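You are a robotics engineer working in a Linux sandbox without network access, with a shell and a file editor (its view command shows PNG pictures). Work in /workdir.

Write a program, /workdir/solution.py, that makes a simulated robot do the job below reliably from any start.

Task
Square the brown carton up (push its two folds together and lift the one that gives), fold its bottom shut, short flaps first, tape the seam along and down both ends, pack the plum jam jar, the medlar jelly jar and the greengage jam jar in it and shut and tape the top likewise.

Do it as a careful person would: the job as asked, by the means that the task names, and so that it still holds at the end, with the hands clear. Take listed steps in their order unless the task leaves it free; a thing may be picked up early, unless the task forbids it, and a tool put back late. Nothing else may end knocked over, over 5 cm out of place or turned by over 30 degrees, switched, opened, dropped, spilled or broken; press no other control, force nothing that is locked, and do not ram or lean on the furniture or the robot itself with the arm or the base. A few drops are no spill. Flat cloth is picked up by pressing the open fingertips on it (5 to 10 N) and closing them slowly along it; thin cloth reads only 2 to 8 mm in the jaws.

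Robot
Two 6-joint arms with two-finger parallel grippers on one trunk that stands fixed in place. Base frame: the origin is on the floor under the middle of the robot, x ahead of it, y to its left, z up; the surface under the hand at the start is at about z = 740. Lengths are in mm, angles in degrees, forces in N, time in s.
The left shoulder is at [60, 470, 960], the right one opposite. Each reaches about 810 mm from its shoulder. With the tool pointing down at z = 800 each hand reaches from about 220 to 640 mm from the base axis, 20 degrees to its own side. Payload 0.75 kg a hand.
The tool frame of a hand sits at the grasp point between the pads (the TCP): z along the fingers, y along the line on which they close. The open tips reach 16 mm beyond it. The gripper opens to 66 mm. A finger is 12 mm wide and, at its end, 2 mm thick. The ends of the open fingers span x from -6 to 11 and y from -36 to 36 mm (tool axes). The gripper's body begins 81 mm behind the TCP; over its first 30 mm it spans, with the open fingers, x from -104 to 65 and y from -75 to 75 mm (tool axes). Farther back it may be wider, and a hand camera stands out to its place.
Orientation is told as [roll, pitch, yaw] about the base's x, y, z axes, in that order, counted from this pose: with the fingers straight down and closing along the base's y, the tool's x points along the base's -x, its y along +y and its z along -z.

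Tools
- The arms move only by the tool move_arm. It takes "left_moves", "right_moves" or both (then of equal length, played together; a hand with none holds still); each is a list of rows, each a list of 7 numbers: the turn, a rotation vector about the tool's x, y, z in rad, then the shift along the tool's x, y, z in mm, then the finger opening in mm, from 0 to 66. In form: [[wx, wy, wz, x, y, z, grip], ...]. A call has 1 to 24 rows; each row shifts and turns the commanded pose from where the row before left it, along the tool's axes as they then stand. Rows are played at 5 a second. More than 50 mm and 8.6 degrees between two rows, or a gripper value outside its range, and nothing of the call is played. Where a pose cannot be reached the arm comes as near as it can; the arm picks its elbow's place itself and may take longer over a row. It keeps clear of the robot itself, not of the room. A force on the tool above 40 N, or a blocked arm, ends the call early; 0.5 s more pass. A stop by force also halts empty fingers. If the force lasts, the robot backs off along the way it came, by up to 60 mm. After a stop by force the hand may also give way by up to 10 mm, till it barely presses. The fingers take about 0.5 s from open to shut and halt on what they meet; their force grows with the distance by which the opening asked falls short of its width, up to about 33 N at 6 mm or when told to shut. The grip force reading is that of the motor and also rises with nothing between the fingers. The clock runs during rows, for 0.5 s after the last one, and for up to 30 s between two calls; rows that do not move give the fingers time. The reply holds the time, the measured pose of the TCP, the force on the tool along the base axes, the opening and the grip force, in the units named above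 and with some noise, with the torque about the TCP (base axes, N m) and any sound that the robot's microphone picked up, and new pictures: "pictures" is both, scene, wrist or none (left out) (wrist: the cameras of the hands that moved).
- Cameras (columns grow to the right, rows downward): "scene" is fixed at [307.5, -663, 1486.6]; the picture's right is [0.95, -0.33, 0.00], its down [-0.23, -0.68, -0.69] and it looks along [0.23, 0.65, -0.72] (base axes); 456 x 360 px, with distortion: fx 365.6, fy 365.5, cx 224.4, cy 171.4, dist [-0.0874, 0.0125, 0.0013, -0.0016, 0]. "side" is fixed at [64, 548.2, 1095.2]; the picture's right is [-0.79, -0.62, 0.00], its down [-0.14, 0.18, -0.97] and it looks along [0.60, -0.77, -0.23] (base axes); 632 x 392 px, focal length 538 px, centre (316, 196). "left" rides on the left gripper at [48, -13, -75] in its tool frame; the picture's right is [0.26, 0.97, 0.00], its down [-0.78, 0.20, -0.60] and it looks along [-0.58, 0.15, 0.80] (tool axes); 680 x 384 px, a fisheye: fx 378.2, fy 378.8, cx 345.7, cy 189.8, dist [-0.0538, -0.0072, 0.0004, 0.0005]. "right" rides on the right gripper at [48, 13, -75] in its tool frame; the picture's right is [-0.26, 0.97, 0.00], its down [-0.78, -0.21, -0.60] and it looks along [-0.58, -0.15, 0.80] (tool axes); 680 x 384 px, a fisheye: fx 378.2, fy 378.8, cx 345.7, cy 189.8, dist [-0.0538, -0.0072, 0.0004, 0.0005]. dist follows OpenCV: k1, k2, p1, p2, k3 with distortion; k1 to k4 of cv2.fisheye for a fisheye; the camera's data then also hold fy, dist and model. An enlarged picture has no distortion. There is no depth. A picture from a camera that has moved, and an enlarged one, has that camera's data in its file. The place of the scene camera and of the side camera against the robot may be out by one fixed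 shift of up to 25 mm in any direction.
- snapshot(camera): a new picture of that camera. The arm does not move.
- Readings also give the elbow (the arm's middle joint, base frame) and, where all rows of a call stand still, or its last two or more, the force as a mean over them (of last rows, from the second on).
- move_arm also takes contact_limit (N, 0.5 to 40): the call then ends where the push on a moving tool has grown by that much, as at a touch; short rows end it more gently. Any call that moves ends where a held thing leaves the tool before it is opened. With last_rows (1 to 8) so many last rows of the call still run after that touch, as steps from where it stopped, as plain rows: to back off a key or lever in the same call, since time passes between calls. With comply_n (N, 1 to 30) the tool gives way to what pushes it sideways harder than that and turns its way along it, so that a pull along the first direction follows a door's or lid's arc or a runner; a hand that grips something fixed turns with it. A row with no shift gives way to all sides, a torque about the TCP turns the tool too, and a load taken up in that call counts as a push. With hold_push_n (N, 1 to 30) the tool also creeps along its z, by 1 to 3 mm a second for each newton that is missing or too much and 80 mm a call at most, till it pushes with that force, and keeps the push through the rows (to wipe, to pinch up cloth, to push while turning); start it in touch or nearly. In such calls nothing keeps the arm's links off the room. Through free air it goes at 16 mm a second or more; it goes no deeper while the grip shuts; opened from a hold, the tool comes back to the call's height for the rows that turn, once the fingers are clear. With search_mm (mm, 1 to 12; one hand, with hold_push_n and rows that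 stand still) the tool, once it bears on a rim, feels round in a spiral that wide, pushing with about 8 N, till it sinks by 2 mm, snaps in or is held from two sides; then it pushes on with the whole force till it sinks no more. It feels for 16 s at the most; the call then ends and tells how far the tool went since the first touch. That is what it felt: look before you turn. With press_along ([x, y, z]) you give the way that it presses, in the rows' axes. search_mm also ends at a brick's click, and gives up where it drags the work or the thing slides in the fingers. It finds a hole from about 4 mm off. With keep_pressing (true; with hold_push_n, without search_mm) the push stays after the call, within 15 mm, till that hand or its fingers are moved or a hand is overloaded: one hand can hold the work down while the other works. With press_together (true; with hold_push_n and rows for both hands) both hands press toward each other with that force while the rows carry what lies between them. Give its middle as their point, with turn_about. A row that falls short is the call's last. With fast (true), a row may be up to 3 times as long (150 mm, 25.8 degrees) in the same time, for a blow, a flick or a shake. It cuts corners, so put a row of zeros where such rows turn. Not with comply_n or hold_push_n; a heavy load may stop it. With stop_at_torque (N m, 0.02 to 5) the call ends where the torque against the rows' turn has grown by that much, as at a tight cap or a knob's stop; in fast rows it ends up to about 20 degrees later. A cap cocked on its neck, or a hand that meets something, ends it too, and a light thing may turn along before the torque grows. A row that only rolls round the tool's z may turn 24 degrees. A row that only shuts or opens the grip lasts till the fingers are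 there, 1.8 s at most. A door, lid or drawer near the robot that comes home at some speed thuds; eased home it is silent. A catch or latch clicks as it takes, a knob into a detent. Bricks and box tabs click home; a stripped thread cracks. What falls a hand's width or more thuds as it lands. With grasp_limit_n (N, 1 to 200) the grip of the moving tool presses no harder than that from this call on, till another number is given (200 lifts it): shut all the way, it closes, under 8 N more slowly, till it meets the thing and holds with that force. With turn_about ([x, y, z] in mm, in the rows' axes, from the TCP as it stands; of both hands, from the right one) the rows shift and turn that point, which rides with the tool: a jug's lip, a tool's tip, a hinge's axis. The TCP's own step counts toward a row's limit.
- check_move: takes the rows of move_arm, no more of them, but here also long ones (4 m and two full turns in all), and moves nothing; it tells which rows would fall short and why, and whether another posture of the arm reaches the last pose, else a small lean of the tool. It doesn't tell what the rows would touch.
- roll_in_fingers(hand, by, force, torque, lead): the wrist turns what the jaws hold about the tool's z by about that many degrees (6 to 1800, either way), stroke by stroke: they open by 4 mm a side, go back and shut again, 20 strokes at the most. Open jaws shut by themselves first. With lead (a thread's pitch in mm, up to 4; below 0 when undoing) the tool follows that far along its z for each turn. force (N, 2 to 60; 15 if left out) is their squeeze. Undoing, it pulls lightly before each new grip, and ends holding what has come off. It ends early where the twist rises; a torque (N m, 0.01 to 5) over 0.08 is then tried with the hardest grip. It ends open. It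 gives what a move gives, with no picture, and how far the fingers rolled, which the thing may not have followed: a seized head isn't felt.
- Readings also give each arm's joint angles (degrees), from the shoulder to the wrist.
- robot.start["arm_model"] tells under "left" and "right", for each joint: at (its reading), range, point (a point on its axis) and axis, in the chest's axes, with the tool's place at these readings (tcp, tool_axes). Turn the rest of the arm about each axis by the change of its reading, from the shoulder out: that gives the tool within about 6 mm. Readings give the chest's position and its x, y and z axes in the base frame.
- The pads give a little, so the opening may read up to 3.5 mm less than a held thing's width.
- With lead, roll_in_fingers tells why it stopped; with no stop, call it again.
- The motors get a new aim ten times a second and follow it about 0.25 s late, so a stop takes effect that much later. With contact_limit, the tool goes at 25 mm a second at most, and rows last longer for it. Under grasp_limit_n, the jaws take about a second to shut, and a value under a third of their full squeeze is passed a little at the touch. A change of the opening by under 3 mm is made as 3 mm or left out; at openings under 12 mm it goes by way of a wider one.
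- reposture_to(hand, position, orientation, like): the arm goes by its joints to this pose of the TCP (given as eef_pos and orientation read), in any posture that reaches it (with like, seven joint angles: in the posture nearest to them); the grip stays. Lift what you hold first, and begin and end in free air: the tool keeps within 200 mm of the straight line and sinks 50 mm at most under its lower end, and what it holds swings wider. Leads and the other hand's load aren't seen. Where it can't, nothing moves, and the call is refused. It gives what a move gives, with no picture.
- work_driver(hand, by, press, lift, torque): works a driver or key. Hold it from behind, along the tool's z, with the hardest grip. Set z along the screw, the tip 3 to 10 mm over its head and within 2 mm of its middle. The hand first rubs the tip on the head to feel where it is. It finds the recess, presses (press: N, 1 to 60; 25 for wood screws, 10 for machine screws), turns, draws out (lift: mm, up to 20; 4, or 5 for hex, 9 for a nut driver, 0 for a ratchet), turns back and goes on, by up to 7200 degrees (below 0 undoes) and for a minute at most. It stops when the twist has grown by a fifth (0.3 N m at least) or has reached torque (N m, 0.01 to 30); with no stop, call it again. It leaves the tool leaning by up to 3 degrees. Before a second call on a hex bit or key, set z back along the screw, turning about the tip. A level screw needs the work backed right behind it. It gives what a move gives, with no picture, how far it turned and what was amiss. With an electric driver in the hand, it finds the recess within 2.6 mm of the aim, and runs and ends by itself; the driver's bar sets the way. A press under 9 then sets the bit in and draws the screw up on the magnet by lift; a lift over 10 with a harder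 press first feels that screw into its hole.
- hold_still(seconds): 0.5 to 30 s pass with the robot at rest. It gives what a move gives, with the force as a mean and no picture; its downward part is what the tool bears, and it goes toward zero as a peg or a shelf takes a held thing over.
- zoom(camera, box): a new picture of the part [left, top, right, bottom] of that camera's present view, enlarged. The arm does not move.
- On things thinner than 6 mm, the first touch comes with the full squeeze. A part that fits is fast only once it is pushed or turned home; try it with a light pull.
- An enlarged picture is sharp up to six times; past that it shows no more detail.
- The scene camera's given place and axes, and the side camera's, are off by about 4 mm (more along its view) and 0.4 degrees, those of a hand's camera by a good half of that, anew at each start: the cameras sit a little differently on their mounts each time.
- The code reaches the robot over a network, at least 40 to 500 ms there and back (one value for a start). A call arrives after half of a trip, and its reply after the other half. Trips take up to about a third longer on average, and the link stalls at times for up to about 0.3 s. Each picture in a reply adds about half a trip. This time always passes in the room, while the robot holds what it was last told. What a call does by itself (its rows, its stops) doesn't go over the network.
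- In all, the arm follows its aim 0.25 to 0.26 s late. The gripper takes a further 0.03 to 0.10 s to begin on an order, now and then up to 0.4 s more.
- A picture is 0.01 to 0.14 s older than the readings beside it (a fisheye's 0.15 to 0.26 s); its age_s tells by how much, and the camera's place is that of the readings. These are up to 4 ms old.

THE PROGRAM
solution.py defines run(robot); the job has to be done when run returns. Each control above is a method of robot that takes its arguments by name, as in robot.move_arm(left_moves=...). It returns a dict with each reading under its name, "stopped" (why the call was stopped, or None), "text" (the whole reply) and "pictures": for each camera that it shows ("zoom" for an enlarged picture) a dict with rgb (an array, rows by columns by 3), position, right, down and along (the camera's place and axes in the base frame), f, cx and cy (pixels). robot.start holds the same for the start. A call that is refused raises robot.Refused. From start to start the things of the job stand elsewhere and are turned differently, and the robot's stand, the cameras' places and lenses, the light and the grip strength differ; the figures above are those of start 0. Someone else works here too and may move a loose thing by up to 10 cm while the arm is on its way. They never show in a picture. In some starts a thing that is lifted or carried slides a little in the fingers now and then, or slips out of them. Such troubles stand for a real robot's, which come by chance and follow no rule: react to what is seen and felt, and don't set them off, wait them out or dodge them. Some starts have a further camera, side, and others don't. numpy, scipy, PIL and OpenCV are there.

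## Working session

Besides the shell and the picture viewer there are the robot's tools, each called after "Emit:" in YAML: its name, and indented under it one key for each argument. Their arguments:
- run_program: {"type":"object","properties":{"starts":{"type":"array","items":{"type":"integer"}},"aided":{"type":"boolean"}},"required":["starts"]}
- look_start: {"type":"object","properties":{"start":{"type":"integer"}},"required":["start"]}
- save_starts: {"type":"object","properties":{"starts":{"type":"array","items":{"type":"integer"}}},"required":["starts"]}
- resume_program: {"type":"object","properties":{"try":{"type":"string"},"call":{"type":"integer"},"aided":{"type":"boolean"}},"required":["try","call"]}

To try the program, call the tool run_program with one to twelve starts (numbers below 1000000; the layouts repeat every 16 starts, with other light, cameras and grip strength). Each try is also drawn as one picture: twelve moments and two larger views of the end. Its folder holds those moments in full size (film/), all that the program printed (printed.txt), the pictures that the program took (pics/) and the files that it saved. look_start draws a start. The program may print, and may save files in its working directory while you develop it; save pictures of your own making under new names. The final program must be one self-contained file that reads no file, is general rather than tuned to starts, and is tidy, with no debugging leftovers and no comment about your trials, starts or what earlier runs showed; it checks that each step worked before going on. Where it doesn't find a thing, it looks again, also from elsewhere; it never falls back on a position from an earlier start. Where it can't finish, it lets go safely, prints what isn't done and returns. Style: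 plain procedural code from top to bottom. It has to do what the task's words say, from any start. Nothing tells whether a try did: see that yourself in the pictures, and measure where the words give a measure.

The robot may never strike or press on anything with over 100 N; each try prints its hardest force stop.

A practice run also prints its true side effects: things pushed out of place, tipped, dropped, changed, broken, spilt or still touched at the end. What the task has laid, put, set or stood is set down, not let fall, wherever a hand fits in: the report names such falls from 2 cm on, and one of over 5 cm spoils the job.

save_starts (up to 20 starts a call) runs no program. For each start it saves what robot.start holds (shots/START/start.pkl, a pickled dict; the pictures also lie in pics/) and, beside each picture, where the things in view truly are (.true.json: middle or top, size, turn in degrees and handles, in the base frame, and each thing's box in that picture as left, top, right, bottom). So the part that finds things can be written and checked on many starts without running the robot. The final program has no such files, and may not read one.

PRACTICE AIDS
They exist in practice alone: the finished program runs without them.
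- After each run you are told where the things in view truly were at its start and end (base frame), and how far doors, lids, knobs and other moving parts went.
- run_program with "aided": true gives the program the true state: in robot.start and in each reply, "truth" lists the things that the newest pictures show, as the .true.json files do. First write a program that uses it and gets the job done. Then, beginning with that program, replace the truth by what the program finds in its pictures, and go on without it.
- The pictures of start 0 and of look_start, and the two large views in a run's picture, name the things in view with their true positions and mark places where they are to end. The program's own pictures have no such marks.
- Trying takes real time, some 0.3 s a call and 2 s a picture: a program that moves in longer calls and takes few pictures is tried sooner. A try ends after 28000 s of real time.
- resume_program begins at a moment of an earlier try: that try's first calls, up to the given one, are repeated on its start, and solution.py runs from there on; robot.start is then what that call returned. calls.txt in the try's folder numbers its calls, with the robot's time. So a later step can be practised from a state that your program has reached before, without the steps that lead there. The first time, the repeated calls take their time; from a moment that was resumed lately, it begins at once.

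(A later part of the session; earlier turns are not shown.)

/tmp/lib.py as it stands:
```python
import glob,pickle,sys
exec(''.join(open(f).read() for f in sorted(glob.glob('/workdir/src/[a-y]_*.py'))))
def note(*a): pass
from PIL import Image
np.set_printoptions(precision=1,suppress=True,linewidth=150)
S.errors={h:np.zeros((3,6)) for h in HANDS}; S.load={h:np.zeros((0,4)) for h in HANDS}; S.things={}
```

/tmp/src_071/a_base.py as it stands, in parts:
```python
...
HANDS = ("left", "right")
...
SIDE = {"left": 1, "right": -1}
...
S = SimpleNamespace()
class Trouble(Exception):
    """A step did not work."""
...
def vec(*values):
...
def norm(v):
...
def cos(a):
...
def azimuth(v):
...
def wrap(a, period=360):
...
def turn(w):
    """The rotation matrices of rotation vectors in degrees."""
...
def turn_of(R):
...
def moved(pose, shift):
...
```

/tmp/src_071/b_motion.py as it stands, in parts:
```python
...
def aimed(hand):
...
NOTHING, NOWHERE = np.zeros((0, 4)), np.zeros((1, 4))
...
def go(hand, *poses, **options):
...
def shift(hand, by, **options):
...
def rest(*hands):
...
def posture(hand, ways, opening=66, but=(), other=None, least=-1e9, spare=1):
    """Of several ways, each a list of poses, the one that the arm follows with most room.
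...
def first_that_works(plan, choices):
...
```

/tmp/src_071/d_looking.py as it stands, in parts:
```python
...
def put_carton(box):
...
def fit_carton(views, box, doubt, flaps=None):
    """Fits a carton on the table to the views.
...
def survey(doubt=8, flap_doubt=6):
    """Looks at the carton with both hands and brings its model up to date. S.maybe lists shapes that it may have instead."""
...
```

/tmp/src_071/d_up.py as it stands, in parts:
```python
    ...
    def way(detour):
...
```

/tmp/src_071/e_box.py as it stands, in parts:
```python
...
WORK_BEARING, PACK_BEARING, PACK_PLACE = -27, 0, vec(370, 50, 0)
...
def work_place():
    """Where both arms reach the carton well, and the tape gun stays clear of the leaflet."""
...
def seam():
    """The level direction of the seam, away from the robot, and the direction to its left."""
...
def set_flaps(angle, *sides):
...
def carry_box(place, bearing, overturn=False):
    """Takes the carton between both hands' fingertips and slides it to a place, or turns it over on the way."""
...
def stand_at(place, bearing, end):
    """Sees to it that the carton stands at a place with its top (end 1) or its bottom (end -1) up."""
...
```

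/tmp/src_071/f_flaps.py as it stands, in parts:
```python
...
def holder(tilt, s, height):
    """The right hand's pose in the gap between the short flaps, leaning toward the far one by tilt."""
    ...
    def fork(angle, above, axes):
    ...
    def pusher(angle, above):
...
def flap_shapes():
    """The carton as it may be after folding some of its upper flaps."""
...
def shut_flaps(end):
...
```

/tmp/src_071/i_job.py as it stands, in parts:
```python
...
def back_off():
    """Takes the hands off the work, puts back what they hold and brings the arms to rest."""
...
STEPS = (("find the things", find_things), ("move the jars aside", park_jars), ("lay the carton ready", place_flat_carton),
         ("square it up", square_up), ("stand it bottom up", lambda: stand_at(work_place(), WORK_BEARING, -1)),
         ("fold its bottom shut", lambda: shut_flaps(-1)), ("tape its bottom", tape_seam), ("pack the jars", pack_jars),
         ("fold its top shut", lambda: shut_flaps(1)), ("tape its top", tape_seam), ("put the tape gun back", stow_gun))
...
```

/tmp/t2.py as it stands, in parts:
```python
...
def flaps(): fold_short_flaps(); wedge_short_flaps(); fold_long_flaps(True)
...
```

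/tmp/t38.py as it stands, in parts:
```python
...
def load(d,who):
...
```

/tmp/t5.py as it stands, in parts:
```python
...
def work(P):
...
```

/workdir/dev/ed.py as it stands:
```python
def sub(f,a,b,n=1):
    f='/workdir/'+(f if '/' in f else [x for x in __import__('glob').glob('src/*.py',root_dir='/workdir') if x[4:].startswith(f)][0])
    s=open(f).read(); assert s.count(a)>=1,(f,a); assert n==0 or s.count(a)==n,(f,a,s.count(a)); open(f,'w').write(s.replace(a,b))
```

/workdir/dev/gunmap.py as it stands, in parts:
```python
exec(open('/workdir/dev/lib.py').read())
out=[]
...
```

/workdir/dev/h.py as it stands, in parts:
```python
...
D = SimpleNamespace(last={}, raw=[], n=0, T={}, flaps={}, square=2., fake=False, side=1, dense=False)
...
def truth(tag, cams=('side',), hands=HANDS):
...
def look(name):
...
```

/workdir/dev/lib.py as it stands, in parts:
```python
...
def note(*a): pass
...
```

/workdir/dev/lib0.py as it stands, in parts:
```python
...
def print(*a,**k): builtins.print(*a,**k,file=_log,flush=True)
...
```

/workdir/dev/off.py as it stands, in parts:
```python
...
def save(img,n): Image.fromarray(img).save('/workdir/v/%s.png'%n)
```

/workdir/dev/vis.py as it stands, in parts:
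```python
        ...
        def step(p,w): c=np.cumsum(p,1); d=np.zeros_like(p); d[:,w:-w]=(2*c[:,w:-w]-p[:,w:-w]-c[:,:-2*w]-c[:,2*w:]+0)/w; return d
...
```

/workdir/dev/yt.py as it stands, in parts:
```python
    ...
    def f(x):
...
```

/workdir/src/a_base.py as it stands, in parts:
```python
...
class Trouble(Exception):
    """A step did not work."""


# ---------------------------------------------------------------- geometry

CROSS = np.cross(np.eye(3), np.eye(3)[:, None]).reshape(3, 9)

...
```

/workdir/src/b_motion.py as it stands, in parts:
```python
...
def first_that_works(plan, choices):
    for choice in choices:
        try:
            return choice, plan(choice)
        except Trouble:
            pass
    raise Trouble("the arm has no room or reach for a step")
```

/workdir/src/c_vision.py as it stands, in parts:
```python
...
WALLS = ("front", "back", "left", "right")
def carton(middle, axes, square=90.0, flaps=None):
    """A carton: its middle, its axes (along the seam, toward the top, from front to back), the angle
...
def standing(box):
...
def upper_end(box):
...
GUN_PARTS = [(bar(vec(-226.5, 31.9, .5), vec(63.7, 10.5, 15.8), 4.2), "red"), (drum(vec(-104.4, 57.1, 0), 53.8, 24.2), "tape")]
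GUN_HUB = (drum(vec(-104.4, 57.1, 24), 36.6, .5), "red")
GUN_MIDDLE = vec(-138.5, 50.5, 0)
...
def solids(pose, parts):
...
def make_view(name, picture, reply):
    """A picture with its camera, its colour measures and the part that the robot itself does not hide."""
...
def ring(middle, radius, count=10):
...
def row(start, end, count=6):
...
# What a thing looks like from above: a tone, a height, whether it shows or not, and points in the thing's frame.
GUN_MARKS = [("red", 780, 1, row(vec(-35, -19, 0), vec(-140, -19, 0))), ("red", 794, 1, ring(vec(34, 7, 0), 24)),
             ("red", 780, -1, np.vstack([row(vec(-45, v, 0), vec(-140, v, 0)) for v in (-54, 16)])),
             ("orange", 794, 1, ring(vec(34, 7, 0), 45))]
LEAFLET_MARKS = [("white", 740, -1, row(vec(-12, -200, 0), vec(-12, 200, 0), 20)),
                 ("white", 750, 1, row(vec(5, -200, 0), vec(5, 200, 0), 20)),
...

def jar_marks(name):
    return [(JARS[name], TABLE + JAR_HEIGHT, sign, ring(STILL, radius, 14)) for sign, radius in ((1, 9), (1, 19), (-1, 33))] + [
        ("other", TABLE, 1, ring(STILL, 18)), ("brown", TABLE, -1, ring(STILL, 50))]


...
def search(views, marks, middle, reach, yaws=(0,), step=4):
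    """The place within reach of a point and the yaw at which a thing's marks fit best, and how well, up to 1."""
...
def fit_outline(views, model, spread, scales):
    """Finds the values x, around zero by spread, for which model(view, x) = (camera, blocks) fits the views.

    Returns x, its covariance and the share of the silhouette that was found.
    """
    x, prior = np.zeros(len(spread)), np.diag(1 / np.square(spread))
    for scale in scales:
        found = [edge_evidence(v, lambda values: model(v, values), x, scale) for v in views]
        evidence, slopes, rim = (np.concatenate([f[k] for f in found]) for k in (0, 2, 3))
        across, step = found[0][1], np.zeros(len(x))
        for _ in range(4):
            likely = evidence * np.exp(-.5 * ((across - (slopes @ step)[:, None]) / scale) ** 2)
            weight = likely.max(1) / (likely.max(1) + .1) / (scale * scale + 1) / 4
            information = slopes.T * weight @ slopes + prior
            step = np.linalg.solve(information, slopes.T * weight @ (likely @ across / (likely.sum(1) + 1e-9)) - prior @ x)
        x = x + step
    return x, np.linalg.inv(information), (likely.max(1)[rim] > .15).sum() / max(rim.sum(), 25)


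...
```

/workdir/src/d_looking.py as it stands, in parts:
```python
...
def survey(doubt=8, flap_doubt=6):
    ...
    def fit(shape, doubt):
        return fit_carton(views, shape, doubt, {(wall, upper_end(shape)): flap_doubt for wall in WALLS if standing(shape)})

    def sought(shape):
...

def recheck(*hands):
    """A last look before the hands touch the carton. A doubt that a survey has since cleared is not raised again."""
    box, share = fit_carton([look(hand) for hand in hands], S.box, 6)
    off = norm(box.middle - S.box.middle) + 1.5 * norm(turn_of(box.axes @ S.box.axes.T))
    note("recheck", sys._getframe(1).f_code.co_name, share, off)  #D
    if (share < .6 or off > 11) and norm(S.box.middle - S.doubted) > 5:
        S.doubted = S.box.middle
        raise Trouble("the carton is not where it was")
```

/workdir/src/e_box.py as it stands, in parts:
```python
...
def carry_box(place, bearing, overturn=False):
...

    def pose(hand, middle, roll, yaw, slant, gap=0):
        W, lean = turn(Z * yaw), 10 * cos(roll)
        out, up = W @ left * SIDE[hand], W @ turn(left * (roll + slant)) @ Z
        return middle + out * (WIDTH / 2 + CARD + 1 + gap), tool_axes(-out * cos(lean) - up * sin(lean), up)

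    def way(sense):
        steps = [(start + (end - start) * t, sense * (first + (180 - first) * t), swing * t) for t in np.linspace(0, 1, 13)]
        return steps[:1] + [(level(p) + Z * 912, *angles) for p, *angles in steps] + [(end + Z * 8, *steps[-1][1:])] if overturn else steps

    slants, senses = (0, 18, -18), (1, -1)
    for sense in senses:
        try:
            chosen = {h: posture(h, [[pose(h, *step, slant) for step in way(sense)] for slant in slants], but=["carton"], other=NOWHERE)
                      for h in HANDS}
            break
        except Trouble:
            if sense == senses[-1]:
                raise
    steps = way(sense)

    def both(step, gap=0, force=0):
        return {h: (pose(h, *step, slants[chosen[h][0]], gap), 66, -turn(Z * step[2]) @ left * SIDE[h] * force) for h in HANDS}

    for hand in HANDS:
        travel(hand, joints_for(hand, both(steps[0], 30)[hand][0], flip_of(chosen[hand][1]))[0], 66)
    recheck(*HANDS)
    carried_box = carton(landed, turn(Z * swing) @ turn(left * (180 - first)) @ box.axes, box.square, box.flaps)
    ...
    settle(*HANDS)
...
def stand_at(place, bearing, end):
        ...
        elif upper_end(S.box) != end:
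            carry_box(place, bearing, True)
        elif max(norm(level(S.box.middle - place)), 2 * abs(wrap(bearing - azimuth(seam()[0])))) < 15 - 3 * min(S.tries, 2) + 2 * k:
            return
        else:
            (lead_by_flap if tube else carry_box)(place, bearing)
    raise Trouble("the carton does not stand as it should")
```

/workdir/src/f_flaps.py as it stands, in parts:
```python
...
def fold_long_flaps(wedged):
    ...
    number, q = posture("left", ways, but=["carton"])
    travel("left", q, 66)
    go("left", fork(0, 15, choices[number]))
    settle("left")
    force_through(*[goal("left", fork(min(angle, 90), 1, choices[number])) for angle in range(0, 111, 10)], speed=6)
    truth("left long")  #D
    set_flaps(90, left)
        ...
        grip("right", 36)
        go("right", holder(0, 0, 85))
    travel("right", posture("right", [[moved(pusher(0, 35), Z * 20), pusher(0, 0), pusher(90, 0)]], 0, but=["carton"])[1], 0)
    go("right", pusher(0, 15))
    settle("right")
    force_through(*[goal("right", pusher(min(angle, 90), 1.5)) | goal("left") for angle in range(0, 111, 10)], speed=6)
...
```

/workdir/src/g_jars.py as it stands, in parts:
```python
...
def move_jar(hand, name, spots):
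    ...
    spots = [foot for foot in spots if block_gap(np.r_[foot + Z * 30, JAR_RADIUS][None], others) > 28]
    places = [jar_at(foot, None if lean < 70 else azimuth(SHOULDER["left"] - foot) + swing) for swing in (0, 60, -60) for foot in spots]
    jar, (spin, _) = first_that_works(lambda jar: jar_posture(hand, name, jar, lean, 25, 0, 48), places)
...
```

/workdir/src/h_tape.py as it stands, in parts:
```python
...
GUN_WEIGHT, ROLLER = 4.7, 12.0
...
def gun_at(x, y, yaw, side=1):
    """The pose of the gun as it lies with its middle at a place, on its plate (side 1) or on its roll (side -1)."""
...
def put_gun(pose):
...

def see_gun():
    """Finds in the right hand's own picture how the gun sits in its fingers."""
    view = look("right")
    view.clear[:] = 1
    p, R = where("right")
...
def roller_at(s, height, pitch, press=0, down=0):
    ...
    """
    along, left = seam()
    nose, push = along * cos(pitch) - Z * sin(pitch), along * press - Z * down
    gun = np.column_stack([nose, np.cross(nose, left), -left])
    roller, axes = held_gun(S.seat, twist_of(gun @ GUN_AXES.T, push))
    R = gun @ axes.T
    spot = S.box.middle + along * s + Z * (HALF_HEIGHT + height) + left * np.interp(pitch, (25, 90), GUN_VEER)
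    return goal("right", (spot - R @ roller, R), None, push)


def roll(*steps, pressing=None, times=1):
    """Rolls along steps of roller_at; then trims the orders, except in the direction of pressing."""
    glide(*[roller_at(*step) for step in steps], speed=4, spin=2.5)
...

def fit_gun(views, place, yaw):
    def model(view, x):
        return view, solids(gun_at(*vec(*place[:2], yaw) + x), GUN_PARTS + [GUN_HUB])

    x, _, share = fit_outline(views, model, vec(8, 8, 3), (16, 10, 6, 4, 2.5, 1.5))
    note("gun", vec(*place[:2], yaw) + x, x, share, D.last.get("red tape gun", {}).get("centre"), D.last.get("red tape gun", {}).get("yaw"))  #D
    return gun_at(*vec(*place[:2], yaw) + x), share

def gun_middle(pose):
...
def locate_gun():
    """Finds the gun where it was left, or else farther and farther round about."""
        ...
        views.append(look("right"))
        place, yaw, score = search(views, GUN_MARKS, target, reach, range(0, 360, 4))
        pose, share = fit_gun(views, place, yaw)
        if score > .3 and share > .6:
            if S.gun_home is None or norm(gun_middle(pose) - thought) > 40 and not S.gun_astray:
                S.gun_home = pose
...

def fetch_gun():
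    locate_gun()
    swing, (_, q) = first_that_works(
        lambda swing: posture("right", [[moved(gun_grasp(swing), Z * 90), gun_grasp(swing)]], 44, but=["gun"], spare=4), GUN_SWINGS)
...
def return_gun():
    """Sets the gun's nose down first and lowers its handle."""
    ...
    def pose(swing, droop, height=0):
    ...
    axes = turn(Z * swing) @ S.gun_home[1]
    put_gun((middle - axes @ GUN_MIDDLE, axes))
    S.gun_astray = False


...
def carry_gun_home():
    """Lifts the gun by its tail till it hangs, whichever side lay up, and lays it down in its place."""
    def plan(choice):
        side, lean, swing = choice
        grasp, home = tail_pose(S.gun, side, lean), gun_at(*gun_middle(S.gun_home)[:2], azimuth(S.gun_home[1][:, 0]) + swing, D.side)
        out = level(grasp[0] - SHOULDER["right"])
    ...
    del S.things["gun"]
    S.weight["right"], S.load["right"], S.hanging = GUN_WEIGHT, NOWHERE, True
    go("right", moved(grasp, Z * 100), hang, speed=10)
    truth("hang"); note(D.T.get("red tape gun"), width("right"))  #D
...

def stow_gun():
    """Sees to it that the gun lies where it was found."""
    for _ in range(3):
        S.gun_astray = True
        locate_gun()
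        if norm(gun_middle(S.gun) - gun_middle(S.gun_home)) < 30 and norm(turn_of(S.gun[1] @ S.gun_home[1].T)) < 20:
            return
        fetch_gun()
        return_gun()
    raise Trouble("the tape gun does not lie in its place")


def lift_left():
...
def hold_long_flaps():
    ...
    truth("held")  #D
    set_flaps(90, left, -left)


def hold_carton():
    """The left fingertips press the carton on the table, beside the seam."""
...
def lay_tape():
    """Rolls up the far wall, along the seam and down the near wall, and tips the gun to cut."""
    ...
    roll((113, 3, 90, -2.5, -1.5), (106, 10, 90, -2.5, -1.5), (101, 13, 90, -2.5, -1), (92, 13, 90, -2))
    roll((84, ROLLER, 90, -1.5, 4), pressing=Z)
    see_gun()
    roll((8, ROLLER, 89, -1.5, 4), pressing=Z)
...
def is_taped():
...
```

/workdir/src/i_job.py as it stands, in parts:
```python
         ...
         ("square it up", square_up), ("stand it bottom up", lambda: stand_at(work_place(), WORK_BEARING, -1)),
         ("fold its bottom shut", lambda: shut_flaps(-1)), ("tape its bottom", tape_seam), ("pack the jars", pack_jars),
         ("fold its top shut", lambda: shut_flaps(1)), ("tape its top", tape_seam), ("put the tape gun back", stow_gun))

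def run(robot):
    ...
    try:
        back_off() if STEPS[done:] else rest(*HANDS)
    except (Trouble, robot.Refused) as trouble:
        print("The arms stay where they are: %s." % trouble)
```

```bash
cd /workdir; sed -n 296,302p runs/071_start0/log.txt | cut -c1-200; sed -n 520,527p runs/071_start23/log.txt | cut -c1-200; cat dev/dry.py; cat > /tmp/r.py <<'E'
exec(open('/workdir/dev/lib.py').read())
s=pickle.load(open('/workdir/runs/071_start0/ck_9.pkl','rb'))[0]; vars(S).update(s)
box=S.box; print(box.middle,azimuth(box.axes[:,0]),S.back,work_place())
class Done(Exception): pass
def travel(*a,**k): raise Done
for yaw in (-42,-37,-32,-27,-22,-17,-12):
  print(yaw)
  for dy in (20,0,-20,-40):
    o=''
    for dx in (-30,-15,0,15,30):
        put_carton(carton(box.middle*Z+work_place()+vec(dx,dy,0),turn(Z*(yaw-azimuth(seam()[0]) if 0 else yaw+27))@box.axes,box.square,box.flaps))
        try: carry_box(work_place(),WORK_BEARING)
        except Done: o+=' ok'
        except Trouble as e: o+=' '+str(e)[4]+'-'
    print('   ',dy,o)
E
python3 /tmp/r.py
```

```text
TROUBLE tape_seam the tape does not cover the seam and both ends t 2043.4
survey 0.8 C (365 -124 788) yaw 152 up (0 -0 57) sq 91 fb:90 bb:90 lb:90 rb:90 ft:67 bt:70 lt:80 rt:80
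survey 0.76 C (365 -123 788) yaw 152 up (1 1 57) sq 90 fb:90 bb:90 lb:90 rb:90 ft:66 bt:71 lt:80 rt:80
survey 0.77 C (365 -123 788) yaw 152 up (1 1 57) sq 91 fb:90 bb:90 lb:90 rb:90 ft:66 bt:71 lt:80 rt:79
  is C (368 -123 790) yaw 152 up (0 -0 57) sq 90 lb:90 fb:90 bb:90 rb:90 lt:90 ft:90 bt:90 rt:90
tape (100 101 102 100 101 100 101 99)
tape (-0 0 62 67 69 71 71 71 69 69 70 73 0)
tape (-0 0 71 74 78 78 77 77 -7 -7 73 77 0)
tape (-0 0 0 58 64 70 75 74 -7 -7 63 71 0)
tape (-0 0 0 42 52 56 66 69 -7 -7 64 0 0)
TROUBLE tape_seam the tape does not cover the seam and both ends t 4029.8
survey 0.94 C (362 -119 789) yaw 149 up (0 -0 57) sq 91 fb:90 bb:90 lb:90 rb:90 ft:80 bt:81 lt:80 rt:88
  is C (364 -116 790) yaw 149 up (-0 -0 57) sq 90 lb:90 bb:90 fb:90 rb:90 bt:90 lt:90 ft:90 rt:90
tape (101 101 94 94 95 94 99 101)
tape (-0 0 71 73 77 79 78 79 -7 -7 73 76 0)
"""python3 dev/dry.py RUNDIR : dry run of dev/zf.py after find_things on the saved views of a 063 run"""
import sys,os,pickle,subprocess
subprocess.run('python3 dev/mk.py yt,zf',shell=True,cwd='/workdir')
src=open('/workdir/dev/fake.py').read(); d=sys.argv[1]
raw=pickle.load(open('/workdir/runs/%s/raw.pkl'%d,'rb')); pickle.dump((0,raw[0][2]) and ({},raw[0][2]),open('/tmp/ck0.pkl','wb')); sys.argv[1]='/tmp/ck0.pkl'
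exec(src[:src.index("run(Fake())")])
_ex=experiment
def overview(b): return [make_view(*x[:3]) for x in raw[:4]]
def calibration_views(t,c): return [make_view(*x[:3]) for x in raw[4:]]
def survey(*a,**k): pass
def locate_jar(h,n,*a): return True
def recheck(*h): pass
def look_for_packed_jars(): pass
def fit_gun(v,p,y): return S.gun,1
def locate_gun(): S.gun_home=S.gun_home or S.gun
def touch_down0(): pass
def take_hold(h,t,*a): S.held[h]=t
def width(h): return 50
def touch_down(*hs): return {h:aimed(h)[0][2]-2 for h in hs}
def tape_shows(h,p,b,e): [face(h,p.mean(0),x,e,250) for x in b]; return True
def experiment():
    global sight_flat_carton
    find_things(); sight_flat_carton=lambda n:0; _ex()
run(Fake()); print(open('log.txt').read())
[ 359.6 -115.   790. ] 152.78843534401426 755.0 [ 360. -108.    0.]
-42
    20  l- l- l- l- l-
    0  l- l- l- l- l-
    -20  l- l- l- l- l-
    -40  l- l- l- l- l-
-37
    20  l- l- l- l- l-
    0  l- l- l- l- l-
    -20  l- l- l- l- l-
    -40  l- l- l- l- l-
-32
    20  ok ok l- l- l-
    0  ok l- l- l- l-
    -20  l- l- l- l- l-
    -40  l- l- l- l- l-
-27
    20  ok ok ok ok l-
    0  ok ok ok l- l-
    -20  ok ok l- l- l-
    -40  ok l- l- l- l-
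-22
    20  ok ok ok ok ok
    0  ok ok ok ok ok
    -20  ok ok ok ok l-
    -40  ok ok ok l- l-
-17
    20  ok ok ok ok ok
    0  ok ok ok ok ok
    -20  ok ok ok ok ok
    -40  ok ok ok ok ok
-12
    20  ok ok ok ok ok
    0  ok ok ok ok ok
    -20  ok ok ok ok ok
    -40  ok ok ok ok ok
```

```bash
cd /workdir; cp -r src /tmp/src_073; cat > /tmp/e.py <<'E'
exec(open('/workdir/dev/ed.py').read())
sub('e_','''    def pose(hand, middle, roll, yaw, slant, gap=0):
        W, lean = turn(Z * yaw), 10 * cos(roll)
''','''    def pose(hand, middle, roll, yaw, slant, lean, gap=0):
        W, lean = turn(Z * yaw), lean * cos(roll)
''')
sub('e_','''    slants, senses = (0, 18, -18), (1, -1)
    for sense in senses:
        try:
            chosen = {h: posture(h, [[pose(h, *step, slant) for step in way(sense)] for slant in slants], but=["carton"], other=NOWHERE)
                      for h in HANDS}
            break
        except Trouble:
            if sense == senses[-1]:
                raise
    steps = way(sense)

    def both(step, gap=0, force=0):
        return {h: (pose(h, *step, slants[chosen[h][0]], gap), 66, -turn(Z * step[2]) @ left * SIDE[h] * force) for h in HANDS}
''','''    def plan(sense, lean):
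        return {h: posture(h, [[pose(h, *step, slant, lean) for step in way(sense)] for slant in slants], but=["carton"], other=NOWHERE)
                for h in HANDS}

    slants, choices = (0, 18, -18), ((1, 10), (-1, 10), (1, 18), (-1, 18)) if overturn else ((1, 10), (1, 25), (1, 40))
    (sense, lean), chosen = first_that_works(lambda choice: plan(*choice), choices)
    steps = way(sense)

    def both(step, gap=0, force=0):
        return {h: (pose(h, *step, slants[chosen[h][0]], lean, gap), 66, -turn(Z * step[2]) @ left * SIDE[h] * force) for h in HANDS}
''')
E
python3 /tmp/e.py; cat > /tmp/r.py <<'E'
exec(open('/workdir/dev/lib.py').read())
class Done(Exception): pass
def travel(h,q,*a,**k): f=sys._getframe(1).f_locals; raise Done('%+d'%(f['sense']*f['lean']))
for ck,args in ((9,lambda:(work_place(),WORK_BEARING)),(7,lambda:(PACK_PLACE,PACK_BEARING,True)),(7,lambda:(work_place(),WORK_BEARING))):
  s=pickle.load(open('/workdir/runs/071_start0/ck_%d.pkl'%ck,'rb'))[0]; vars(S).update(s)
  box=S.box; print(box.middle,azimuth(box.axes[:,0])); y0=azimuth(seam()[0])
  for yaw in (-47,-37,-32,-27,-17):
    o=''
    for dy in (20,-10,-40):
      for dx in (-30,0,30):
        put_carton(carton(box.middle*Z+work_place()+vec(dx,dy,0),turn(Z*(yaw-y0))@box.axes,box.square,box.flaps))
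        try: carry_box(*args())
        except Done as e: o+=' '+str(e)
        except Trouble as e: o+=' ---'
      o+=' |'
    print('   ',yaw,o)
E
python3 /tmp/r.py
```

```text
[ 359.6 -115.   790. ] 152.78843534401426
    -47  +40 +40 --- | +40 --- --- | --- --- --- |
    -37  +25 +25 +40 | +25 +40 +40 | +40 +40 --- |
    -32  +10 +25 +25 | +10 +25 +40 | +25 +40 +40 |
    -27  +10 +10 +25 | +10 +10 +25 | +10 +25 +25 |
    -17  +10 +10 +10 | +10 +10 +10 | +10 +10 +10 |
[ 361.5 -106.7  858.7] -26.30726785108954
    -47  --- --- --- | --- --- --- | --- --- --- |
    -37  +10 +18 --- | +18 --- --- | --- --- --- |
    -32  +10 +10 +18 | +10 +18 --- | +18 --- --- |
    -27  +10 +10 +10 | +10 +10 +18 | +10 +10 --- |
    -17  +10 +10 +10 | +10 +10 +10 | +10 +10 +10 |
[ 361.5 -106.7  858.7] -26.30726785108954
    -47  +25 +40 --- | +40 --- --- | --- --- --- |
    -37  +10 +10 +25 | +10 +25 +40 | +25 +40 --- |
    -32  +10 +10 +10 | +10 +10 +25 | +10 +25 +40 |
    -27  +10 +10 +10 | +10 +10 +10 | +10 +10 +25 |
    -17  +10 +10 +10 | +10 +10 +10 | +10 +10 +10 |
```

```bash
cd /workdir; for f in runs/071_start*/log.txt; do echo $f; grep -h -A3 -E "^\(92 13 90" $f | grep -v TRUE | grep -v "^--" | sed -E 's/\((92 13|84 12|8 12)[^)]*\) lag//' | tr '\n' ' ' | sed -E 's/ +/ /g; s/(\([^)]*\) \([^)]*\) seat \([^)]*\) [0-9.]+ [0-9.]+ \([^)]*\))/\1\n/g'; done; cat dev/tp.py
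```

```text
runs/071_start0/log.txt
 (-3 -1 -3) (-4 2 -2) seat (0.43 -0.38 -0.81 -0.87 3.8 -5.9) 0.89 33 (3 -2 2)
 (-5 -1 -3) (-5 1 -2) seat (1.2 -3 -0.49 2.6 0.99 0.17) 0.82 33 (1 -1 -0)
 (-7 -1 -5) (-6 1 -2) seat (2 0.1 -0.96 -1.7 2.5 -7.8) 0.88 33 (0 -3 -1)
 (-6 2 -5) (-6 4 -4) seat (0.91 -0.62 -1.7 -1.9 1.5 -3.6) 0.88 33 (0 1 -1)
 runs/071_start13/log.txt
 (-4 -3 -6) (-5 -1 -5) seat (-0.7 -2.1 -0.44 -0.34 -1.4 1.8) 0.89 33 (1 -1 1)
 (-6 -6 -4) (-5 -3 -3) seat (-3.1 -1.9 -1.2 0.02 -1.7 2.5) 0.88 33 (0 -2 0)
 (-6 -3 -3) (-4 -0 -2) seat (0.89 -2 -0.2 0.09 -0.51 1.9) 0.87 32 (-0 -0 -0)
 (-6 -2 -5) (-3 1 -3) seat (0.18 -2.1 -0.42 -0.06 -0.77 2.5) 0.9 32 (3 0 -0)
 (-4 -0 -4) (-2 2 -3) seat (0.32 -1.8 0.34 -0.12 -0.68 2.7) 0.87 33 (1 2 -1)
 (-4 -1 -7) (-2 1 -6) seat (1.5 -2.2 -1.3 0.37 0.63 2.5) 0.86 32 (2 0 0)
 runs/071_start17/log.txt
 (-6 -1 -3) (-5 2 -1) seat (1.9 -1.6 1.3 -2.3 -0.36 -0.08) 0.82 33 (1 0 0)
 (-5 -2 -2) (-4 0 -1) seat (0.3 -1.6 -0.46 -1.9 -1.1 -1) 0.81 33 (-1 -1 1)
 runs/071_start20/log.txt
 (-5 -0 -4) (-4 1 -2) seat (0.01 -1.7 -0.59 -1.7 1.5 2.3) 0.83 32 (2 1 1)
 (-5 -2 -5) (-2 -0 -3) seat (-0.27 -0.7 -1.7 -1.7 0.38 -1.5) 0.88 33 (1 -2 -0)
 (-6 -2 -4) (-2 -1 -2) seat (0.05 -0.25 -2.1 -1.8 1.1 -2.5) 0.87 33 (-2 -2 1)
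 (-5 -2 -2) (-3 0 -1) seat (0.39 -0.61 -1.3 -1.1 1.7 -4.6) 0.84 33 (-2 -3 -1)
 runs/071_start23/log.txt
 (2 1 -2) (4 -2 -0) seat (2.4 -1.1 8.3 2.1 -4.1 -4.1) 0.89 21 (-7 -3 -1)
 (1 1 -2) (6 -6 1) seat (-1.4 0.42 1.5 0.57 -2.7 -8.5) 0.89 21 (-7 -5 -1)
 (-2 4 -2) (3 1 -0) seat (2.5 -1.2 6 -0.2 -0.84 -5.7) 0.88 21 (-7 -1 -1)
 (-6 1 -6) (-5 3 -5) seat (2.1 -2.2 -0.74 -3.3 2.8 3.2) 0.86 16.5 (0 5 -1)
 (-7 1 -3) (-5 3 -2) seat (0.92 -1.4 -0.27 -2.3 0.21 1.2) 0.85 21 (-1 2 -2)
 (3 1 -1) (8 -6 2) seat (0.18 -0.28 0.62 0.31 -1.6 -8.4) 0.86 21 (-6 -5 -1)
 (4 1 -3) (9 -4 1) seat (0.95 -0.25 1.3 0.26 -1.8 -8.5) 0.87 21 (-4 -7 -2)
 (3 0 -5) (5 -3 -3) seat (-0.26 -0.04 0.84 0.12 -1.8 -8.3) 0.89 22 (-5 -5 -1)
 runs/071_start27/log.txt
 (-5 -2 -3) (-2 0 -1) seat (0.18 -2.2 -1.8 -0.89 2.9 1) 0.82 33 (0 0 -0)
 (-7 -3 -2) (-5 -1 -1) seat (1.9 -1.3 -0.89 -1.6 1.9 -4) 0.85 33 (-1 -2 -1)
 runs/071_start6/log.txt
 (-6 -2 -4) (-6 2 -4) seat (-2 0.05 3.3 0.19 -3.7 2.3) 0.86 32 (2 2 1)
 runs/071_start9/log.txt
 (-5 -1 -2) (-3 2 -1) seat (2.1 -2 -0.35 -1.5 1.5 -4.5) 0.87 33 (0 -0 1)
 (-7 1 -4) (-7 4 -4) seat (-1.5 -2.2 3.9 -0.08 -3.2 3) 0.86 32 (0 3 -1)
 (-6 -2 -6) (-3 -1 -5) seat (1.2 -1.8 -0.86 -2.1 -0.03 -2.3) 0.87 33 (-2 -1 -1)
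 """python3 dev/tp.py RUNPREFIX : one line per tape pass: seat and the lags"""
import sys,glob,re
for d in sorted(glob.glob('/workdir/runs/%s*'%sys.argv[1])):
    out=None
    for l in open(d+'/log.txt'):
        if l.startswith('hold tape'):
            if out: print(out)
            out=d.split('start')[-1]+': '; n=0; k=0
        if out is None: continue
        m=re.match(r'\((-?\d+) (-?\d+) .*\) lag \((\S+) (\S+) (\S+)\)',l)
        if m and int(m[1]) in (116,-116) and m[2] in('-45','-25','-6','-17','-36','-48') and not re.search(r' 70 3\)',l): out+='%d '%float(m[3])
        if m and m[2]=='12' and m[1]!='-112': out+='z%d '%float(m[4])
        m=re.match(r'   seat \((\S+) (\S+) (\S+) (\S+) (\S+) (\S+)\)',l)
        if m:
            n+=1
            if n<5: out+='[%.0f %.0f p%.0f] '%(float(m[1]),float(m[3]),float(m[5]))
        if l.startswith('tape') and k<3 and (k<2):
            k+=1; out+=''.join('#' if float(x)>12 else '?' if float(x)==0 else '.' for x in l.strip()[6:-1].split())+' '
    print(out)
```

```bash
cd /workdir; for r in runs/07[01]_start*; do echo -n "$r: "; grep -E "^hold (jar|tape)|left the tool|^CK (2|7|8|10) " $r/log.txt | sed -E 's/^hold jar.*/j/; s/^hold tape.*/G/; s/.*in row ([0-9]+).*/SLIP\1/; s/^CK ([0-9]+).*/|\1|/' | tr '\n' ' '; echo; done
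```

```text
runs/070_start0: j j j |2| 
runs/070_start13: j j j j |2| 
runs/070_start17: j j j |2| G G G G G G G G G G G G |7| 
runs/070_start20: j j j j |2| G G G G G G G G |7| j j j |8| G G G G G G 
runs/070_start23: j j j j j j j j j j j j j j j |2| G SLIP14 
runs/070_start27: j j j |2| 
runs/070_start6: j j SLIP8 j j SLIP6 j |2| G G G G G G SLIP2 G G G G G G SLIP7 
runs/070_start9: j j j j j j j j j j j j j |2| G G G G G G G SLIP10 G G G G G G G G G G G G G |7| j j j SLIP4 j j |8| G G G G G 
runs/071_start0: j j j |2| G G |7| j j j |8| G G 
runs/071_start13: j j j j |2| G |7| j j j |8| G G G G G |10| 
runs/071_start17: j j j |2| G |7| j SLIP4 j j j |8| G |10| 
runs/071_start20: j j j |2| G G G |7| j j j |8| G |10| 
runs/071_start23: j j j |2| G G G G G |7| j SLIP5 j j j SLIP4 j |8| G G G 
runs/071_start27: j j j |2| G |7| j j SLIP11 j |8| G |10| 
runs/071_start6: j j j |2| G SLIP16 |7| j j j j j SLIP4 j |8| 
runs/071_start9: j j j j j |2| G |7| j j j |8| G G |10| 
```

```bash
cd /workdir; cat > /tmp/e.py <<'E'
exec(open('/workdir/dev/ed.py').read())
sub('a_','''    """A step did not work."""
''','''    """A step did not work."""


class Unreachable(Trouble):
    """No choice for a step leaves the arm room and reach."""
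''')
sub('b_','raise Trouble("the arm has no room or reach for a step")','raise Unreachable("the arm has no room or reach for a step")')
sub('c_','''GUN_MARKS = [("red", 780, 1, row(vec(-35, -19, 0), vec(-140, -19, 0))), ("red", 794, 1, ring(vec(34, 7, 0), 24)),
             ("red", 780, -1, np.vstack([row(vec(-45, v, 0), vec(-140, v, 0)) for v in (-54, 16)])),
             ("orange", 794, 1, ring(vec(34, 7, 0), 45))]
''','')
sub('c_','''def jar_marks(name):''','''def gun_marks(side):
    """Upside down (side -1), the gun's plate hides most of its roll."""
    hub = vec(34, 7, 0)
    marks = [("red", 780, 1, row(vec(-50, -19, 0), vec(-140, -19, 0))), ("orange", 794, 1, ring(hub, 45, 20)[2:9]),
             ("red", 780, -1, np.vstack([row(vec(-50, v, 0), vec(-140, v, 0)) for v in (-54, 16)])),
             ("red", 794, 1, ring(hub, 29, 20)[4:7]), ("red", 794, side, ring(hub - Y * 8, 17))]
    return [(*mark[:3], mark[3] * vec(1, side, 1)) for mark in marks]


def jar_marks(name):''')
sub('d_s','search(views, GUN_MARKS,','search(views, gun_marks(1),')
sub('h_','''def fit_gun(views, place, yaw):
    def model(view, x):
        return view, solids(gun_at(*vec(*place[:2], yaw) + x), GUN_PARTS + [GUN_HUB])
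''','''def fit_gun(views, place, yaw, side=1):
    def model(view, x):
        return view, solids(gun_at(*vec(*place[:2], yaw) + x, side), GUN_PARTS + [GUN_HUB] * (side > 0))
''')
sub('h_','return gun_at(*vec(*place[:2], yaw) + x), share','return gun_at(*vec(*place[:2], yaw) + x, side), share')
sub('h_','''        place, yaw, score = search(views, GUN_MARKS, target, reach, range(0, 360, 4))
        pose, share = fit_gun(views, place, yaw)
        if score > .3 and share > .6:
''','''        place, yaw, score, side = max(((*search(views, gun_marks(side), target, reach, range(0, 360, 4)), side) for side in (1, -1)),
                                      key=lambda found: found[2])
        pose, share = fit_gun(views, place, yaw, side)
        note("   score", score, side)  #D
        if score > .45 and share > .55:
''')
sub('h_','''def fetch_gun():
    locate_gun()
''','''def fetch_gun():
''')
sub('h_','''    put_gun((middle - axes @ GUN_MIDDLE, axes))
    S.gun_astray = False
''','''    put_gun((middle - axes @ GUN_MIDDLE, axes))
''')
sub('h_',' + swing, D.side)',' + swing)')
sub('h_','''    S.weight["right"], S.load["right"], S.hanging = GUN_WEIGHT, NOWHERE, True
''','''    S.weight["right"], S.load["right"] = GUN_WEIGHT, NOWHERE
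''')
sub('h_','''    for _ in range(3):
        S.gun_astray = True
        locate_gun()
        if norm(gun_middle(S.gun) - gun_middle(S.gun_home)) < 30 and norm(turn_of(S.gun[1] @ S.gun_home[1].T)) < 20:
            return
        fetch_gun()
        return_gun()
''','''    for _ in range(4):
        locate_gun()
        if norm(gun_middle(S.gun) - gun_middle(S.gun_home)) < 35 and norm(turn_of(S.gun[1] @ S.gun_home[1].T)) < 22:
            S.gun_astray = False
            return
        carry_gun_home()
''')
sub('h_','''    roll((84, ROLLER, 90, -1.5, 4), pressing=Z)
''','''    see_gun()
    roll((86, 14, 90, -2))
    roll((82, ROLLER, 90, -1.5, 4), pressing=Z)
''')
sub('h_','''    set_flaps(90, left, -left)


def hold_carton''','''    S.maybe = flap_shapes()[:1]
    set_flaps(90, along, -along, left, -left)


def hold_carton''')
sub('h_','''    along, left = seam()
    if not (S.tries and is_taped()):
        stand_at(work_place(), WORK_BEARING, upper_end(S.box))
        fetch_gun()
        lay_tape()
        return_gun()
        survey()
        if not is_taped():
            raise Trouble("the tape does not cover the seam and both ends")
    set_flaps(90, along, -along, left, -left)
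''','''    stow_gun()
    stand_at(work_place(), WORK_BEARING, upper_end(S.box))
    if not (S.tries and is_taped()):
        fetch_gun()
        lay_tape()
        return_gun()
        survey()
        if not is_taped():
            raise Trouble("the tape does not cover the seam and both ends")
    along, left = seam()
    set_flaps(90, along, -along, left, -left)
''')
sub('d_l','''        return fit_carton(views, shape, doubt, {(wall, upper_end(shape)): flap_doubt for wall in WALLS if standing(shape)})
''','''        upper = [(wall, upper_end(shape)) for wall in WALLS if standing(shape)]
        return fit_carton(views, shape, doubt, {key: flap_doubt for key in upper if shape.flaps.get(key) != 90})
''')
sub('d_l','''def recheck(*hands):''','''def follow(hand):
    """Brings the carton's model up to date from where a hand stands, while the other one holds the work."""
    box, share = fit_carton([look(hand)], S.box, 8)
    note("follow", share, box.middle - S.box.middle, turn_of(box.axes @ S.box.axes.T))  #D
    if share > .7:
        put_carton(box)


def recheck(*hands):''')
sub('e_','''            carry_box(place, bearing, True)
''','''            try:
                carry_box(place, bearing, True)
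            except Unreachable:
                carry_box(work_place(), WORK_BEARING / 2)
''')
sub('f_','''    travel("left", q, 66)
    go("left", fork(0, 15, choices[number]))
''','''    travel("left", q, 66)
    follow("left")
    truth("  is", (), ())  #D
    go("left", fork(0, 15, choices[number]))
''')
sub('f_','''        go("right", holder(0, 0, 85))
''','''        go("right", moved(aimed("right"), Z * 97))
''')
sub('f_','''    go("right", pusher(0, 15))
''','''    follow("right")
    truth("  is", (), ())  #D
    go("right", pusher(0, 15))
''')
sub('f_','go("right", moved(aimed("right"), Z * 97))','shift("right", Z * 97)')
sub('i_','''("tape its bottom", tape_seam), ("pack the jars", pack_jars),
         ("fold its top shut", lambda: shut_flaps(1)), ("tape its top", tape_seam), ("put the tape gun back", stow_gun))''','''("tape its bottom", tape_seam), ("lay the tape gun aside", stow_gun),
         ("pack the jars", pack_jars), ("fold its top shut", lambda: shut_flaps(1)), ("tape its top", tape_seam),
         ("put the tape gun back", stow_gun))''')
sub('i_','''        back_off() if STEPS[done:] else rest(*HANDS)
''','''        if STEPS[done:]:
            back_off()
        rest(*HANDS)
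''')
E
python3 /tmp/e.py; cat > /tmp/r.py <<'E'
exec(open('/workdir/dev/lib.py').read())
import time
for f in sorted(glob.glob('runs/072_start0/v*.pkl'))+sorted(glob.glob('runs/071_start6/v*.pkl')):
    name,pic,rep,T,err,box,caller=pickle.load(open(f,'rb')); S.errors=err
    t=[x for x in T or [] if x['name']=='red tape gun']
    if not t or caller not in('flip','locate_gun'): continue
    t=t[0]; v=make_view(name,pic,rep); c,h=np.array(t['centre']),np.array(t['handles'][0]); side=1 if t['tilt']<90 else -1
    yaw=azimuth(c-h)-side*10.3; o=[]; t0=time.time()
    for s in (1,-1):
        p,y,sc=search([v],gun_marks(s),c+vec(40,30,0),200,range(0,360,4)); g,sh=fit_gun([v],p,y,s); o.append('%+d sc %.2f sh %.2f err %s %.1f'%(s,sc,sh,gun_middle(g)-c,wrap(azimuth(g[1][:,0])-yaw)))
    print(f[5:],c,round(yaw),side,o,round(time.time()-t0,1))
E
python3 /tmp/r.py | cut -c1-230 | head -30
```

```text
072_start0/v001.pkl [ 539. -491.  769.] 10 1 ['+1 sc 0.77 sh 1.00 err [-1.7  3.1  1. ] 0.5', '-1 sc 0.37 sh 0.15 err [  26.8 -107.3   -2. ] -87.9'] 0.2
072_start0/v004.pkl [ 539. -485.  767.] 10 -1 ['+1 sc 0.26 sh 0.53 err [59.1 20.8  3. ] -158.3', '-1 sc 0.66 sh 0.65 err [-0.1 -2.5  0. ] -0.9'] 0.2
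072_start0/v005.pkl [ 538. -483.  767.] 10 -1 ['+1 sc 0.26 sh 0.42 err [-157.3  -37.6    3. ] -174.7', '-1 sc 0.76 sh 0.55 err [-13.8  -2.8   0. ] 1.8'] 0.2
072_start0/v006.pkl [ 538. -483.  767.] 10 -1 ['+1 sc 0.22 sh 0.39 err [62.1 18.3  3. ] -166.3', '-1 sc 0.75 sh 0.61 err [-1.1 -2.3  0. ] 0.5'] 0.2
072_start0/v009.pkl [ 540. -490.  769.] 11 1 ['+1 sc 0.80 sh 1.00 err [-2.4  3.1  1. ] 0.8', '-1 sc 0.39 sh 0.38 err [-28.1  84.2  -2. ] -11.8'] 0.2
071_start6/v076.pkl [ 483. -506.  769.] 2 1 ['+1 sc 0.87 sh 0.97 err [-11.1  -3.4   1. ] -0.6', '-1 sc 0.41 sh 0.18 err [-35.1 -70.4  -2. ] -16.1'] 0.2
071_start6/v175.pkl [ 224. -313.  767.] -69 -1 ['+1 sc 0.09 sh 0.00 err [181.5 -70.9   3. ] 109.1', '-1 sc 0.25 sh 0.00 err [ 243.5 -104.2    0. ] -119.8'] 0.2
071_start6/v176.pkl [ 224. -313.  767.] -69 -1 ['+1 sc 0.15 sh 0.61 err [ 46.5 -42.9   3. ] -103.9', '-1 sc 0.27 sh 0.13 err [102.  -52.5   0. ] -52.1'] 0.2
071_start6/v178.pkl [ 224. -313.  767.] -69 -1 ['+1 sc 0.12 sh 0.16 err [-31.4 -48.3   3. ] -72.7', '-1 sc 0.28 sh 0.44 err [ 16.6 -17.1   0. ] -25.5'] 0.2
071_start6/v179.pkl [ 224. -313.  767.] -69 -1 ['+1 sc 0.23 sh 0.85 err [-62.7 151.6   3. ] -172.4', '-1 sc 0.33 sh 0.77 err [-9.2 19.3  0. ] -5.6'] 0.2
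071_start6/v184.pkl [ 224. -313.  767.] -69 -1 ['+1 sc 0.09 sh 0.00 err [  96.9 -172.3    3. ] 112.6', '-1 sc 0.26 sh 0.00 err [240.5  23.6   0. ] 129.0'] 0.2
071_start6/v185.pkl [ 224. -313.  767.] -69 -1 ['+1 sc 0.09 sh 0.61 err [  42.3 -120.5    3. ] 110.0', '-1 sc 0.25 sh 0.05 err [136.4 -62.1   0. ] -23.4'] 0.2
071_start6/v186.pkl [ 224. -313.  767.] -69 -1 ['+1 sc 0.09 sh 0.00 err [121.6  -3.7   3. ] 72.7', '-1 sc 0.24 sh 0.84 err [ 33.5 -29.8   0. ] -76.1'] 0.2
071_start6/v187.pkl [ 224. -313.  767.] -69 -1 ['+1 sc 0.10 sh 0.20 err [-25.8 -48.1   3. ] -71.7', '-1 sc 0.27 sh 0.42 err [ 22.3 -13.6   0. ] -25.0'] 0.2
071_start6/v188.pkl [ 224. -313.  767.] -69 -1 ['+1 sc 0.25 sh 0.53 err [-60.2 150.2   3. ] -176.1', '-1 sc 0.38 sh 0.81 err [-8.9 -4.4  0. ] -1.0'] 0.2
071_start6/v193.pkl [ 224. -313.  767.] -69 -1 ['+1 sc 0.09 sh 0.00 err [  96.8 -170.8    3. ] 112.7', '-1 sc 0.26 sh 0.00 err [239.2  25.7   0. ] 132.9'] 0.2
071_start6/v194.pkl [ 224. -313.  767.] -69 -1 ['+1 sc 0.09 sh 0.58 err [  41.2 -121.3    3. ] 110.0', '-1 sc 0.27 sh 0.05 err [135.9 -62.    0. ] -23.3'] 0.2
071_start6/v195.pkl [ 224. -313.  767.] -69 -1 ['+1 sc 0.09 sh 0.00 err [120.2 -14.4   3. ] 74.9', '-1 sc 0.24 sh 0.83 err [ 31.2 -31.7   0. ] -76.8'] 0.2
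071_start6/v196.pkl [ 224. -313.  767.] -69 -1 ['+1 sc 0.10 sh 0.19 err [-25.1 -40.6   3. ] -71.1', '-1 sc 0.27 sh 0.47 err [ 17.  -16.8   0. ] -26.4'] 0.2
071_start6/v197.pkl [ 224. -313.  767.] -69 -1 ['+1 sc 0.25 sh 0.75 err [49.8  8.1  3. ] 5.2', '-1 sc 0.41 sh 0.79 err [-8.6 -1.2  0. ] -0.3'] 0.2
071_start6/v202.pkl [ 224. -313.  767.] -69 -1 ['+1 sc 0.09 sh 0.00 err [  97.1 -170.5    3. ] 112.6', '-1 sc 0.26 sh 0.03 err [240.5  15.4   0. ] 128.9'] 0.2
071_start6/v203.pkl [ 224. -313.  767.] -69 -1 ['+1 sc 0.09 sh 0.61 err [  41.8 -121.4    3. ] 109.9', '-1 sc 0.27 sh 0.05 err [135.6 -62.4   0. ] -23.4'] 0.2
071_start6/v204.pkl [ 224. -313.  767.] -69 -1 ['+1 sc 0.09 sh 0.00 err [118.2  -5.4   3. ] 72.5', '-1 sc 0.24 sh 0.83 err [ 30.3 -30.8   0. ] -76.8'] 0.2
071_start6/v205.pkl [ 224. -313.  767.] -69 -1 ['+1 sc 0.10 sh 0.14 err [-25.4 -47.6   3. ] -73.0', '-1 sc 0.28 sh 0.37 err [ 21.8 -15.1   0. ] -25.1'] 0.2
071_start6/v206.pkl [ 224. -313.  767.] -69 -1 ['+1 sc 0.25 sh 0.58 err [-67.6 156.1   3. ] -175.2', '-1 sc 0.38 sh 0.81 err [-7.7 -4.   0. ] -1.1'] 0.2
071_start6/v211.pkl [ 224. -313.  767.] -69 -1 ['+1 sc 0.09 sh 0.00 err [  96.9 -171.3    3. ] 112.6', '-1 sc 0.26 sh 0.03 err [238.3   4.9   0. ] 128.8'] 0.2
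071_start6/v212.pkl [ 224. -313.  767.] -69 -1 ['+1 sc 0.09 sh 0.67 err [  42.4 -119.9    3. ] 110.3', '-1 sc 0.27 sh 0.05 err [138.  -63.9   0. ] -23.4'] 0.2
071_start6/v213.pkl [ 224. -313.  767.] -69 -1 ['+1 sc 0.09 sh 0.00 err [118.5  -4.9   3. ] 72.6', '-1 sc 0.24 sh 0.85 err [ 31.5 -30.2   0. ] -76.2'] 0.2
071_start6/v214.pkl [ 224. -313.  767.] -69 -1 ['+1 sc 0.10 sh 0.19 err [-26.1 -48.    3. ] -72.8', '-1 sc 0.28 sh 0.42 err [ 27.2 -14.8   0. ] -23.0'] 0.2
071_start6/v215.pkl [ 224. -313.  767.] -69 -1 ['+1 sc 0.26 sh 0.77 err [49.5  8.5  3. ] 4.9', '-1 sc 0.38 sh 0.81 err [-8.5 -3.9  0. ] -1.3'] 0.2
```

```bash
cd /workdir; cat dev/vm.py; python3 - <<'E'
import pickle,numpy as np
from PIL import Image
ims=[pickle.load(open('runs/071_start6/v%03d.pkl'%n,'rb'))[1]['rgb'] for n in (175,176,178,179)]
Image.fromarray(np.vstack([np.hstack(ims[:2]),np.hstack(ims[2:])])).save('v/a.png')
E
```

```text
"""python3 dev/vm.py RUN caller cols scale [first last] : montage of saved views by caller -> v/a.png"""
import sys,glob,pickle,numpy as np
from PIL import Image
d,who,cols,sc=sys.argv[1],sys.argv[2],int(sys.argv[3]),float(sys.argv[4]); ims=[]
exec(open('/workdir/dev/lib.py').read())
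for f in sorted(glob.glob('/workdir/runs/%s/v*.pkl'%d)):
    x=pickle.load(open(f,'rb'))
    if x[-1] in who.split(',') or f[-7:-4] in who.split(','): ims.append(x[1]['rgb']); print(f[-8:],x[0],x[2]['time_s'],end='; ')
if len(sys.argv)>5: ims=ims[int(sys.argv[5]):int(sys.argv[6])]
w,h=int(680*sc),int(384*sc); M=Image.new('RGB',(w*cols,h*((len(ims)+cols-1)//cols)))
for i,im in enumerate(ims): M.paste(Image.fromarray(im).resize((w,h),Image.LANCZOS),(i%cols*w,i//cols*h))
M.save('/workdir/v/a.png')
```

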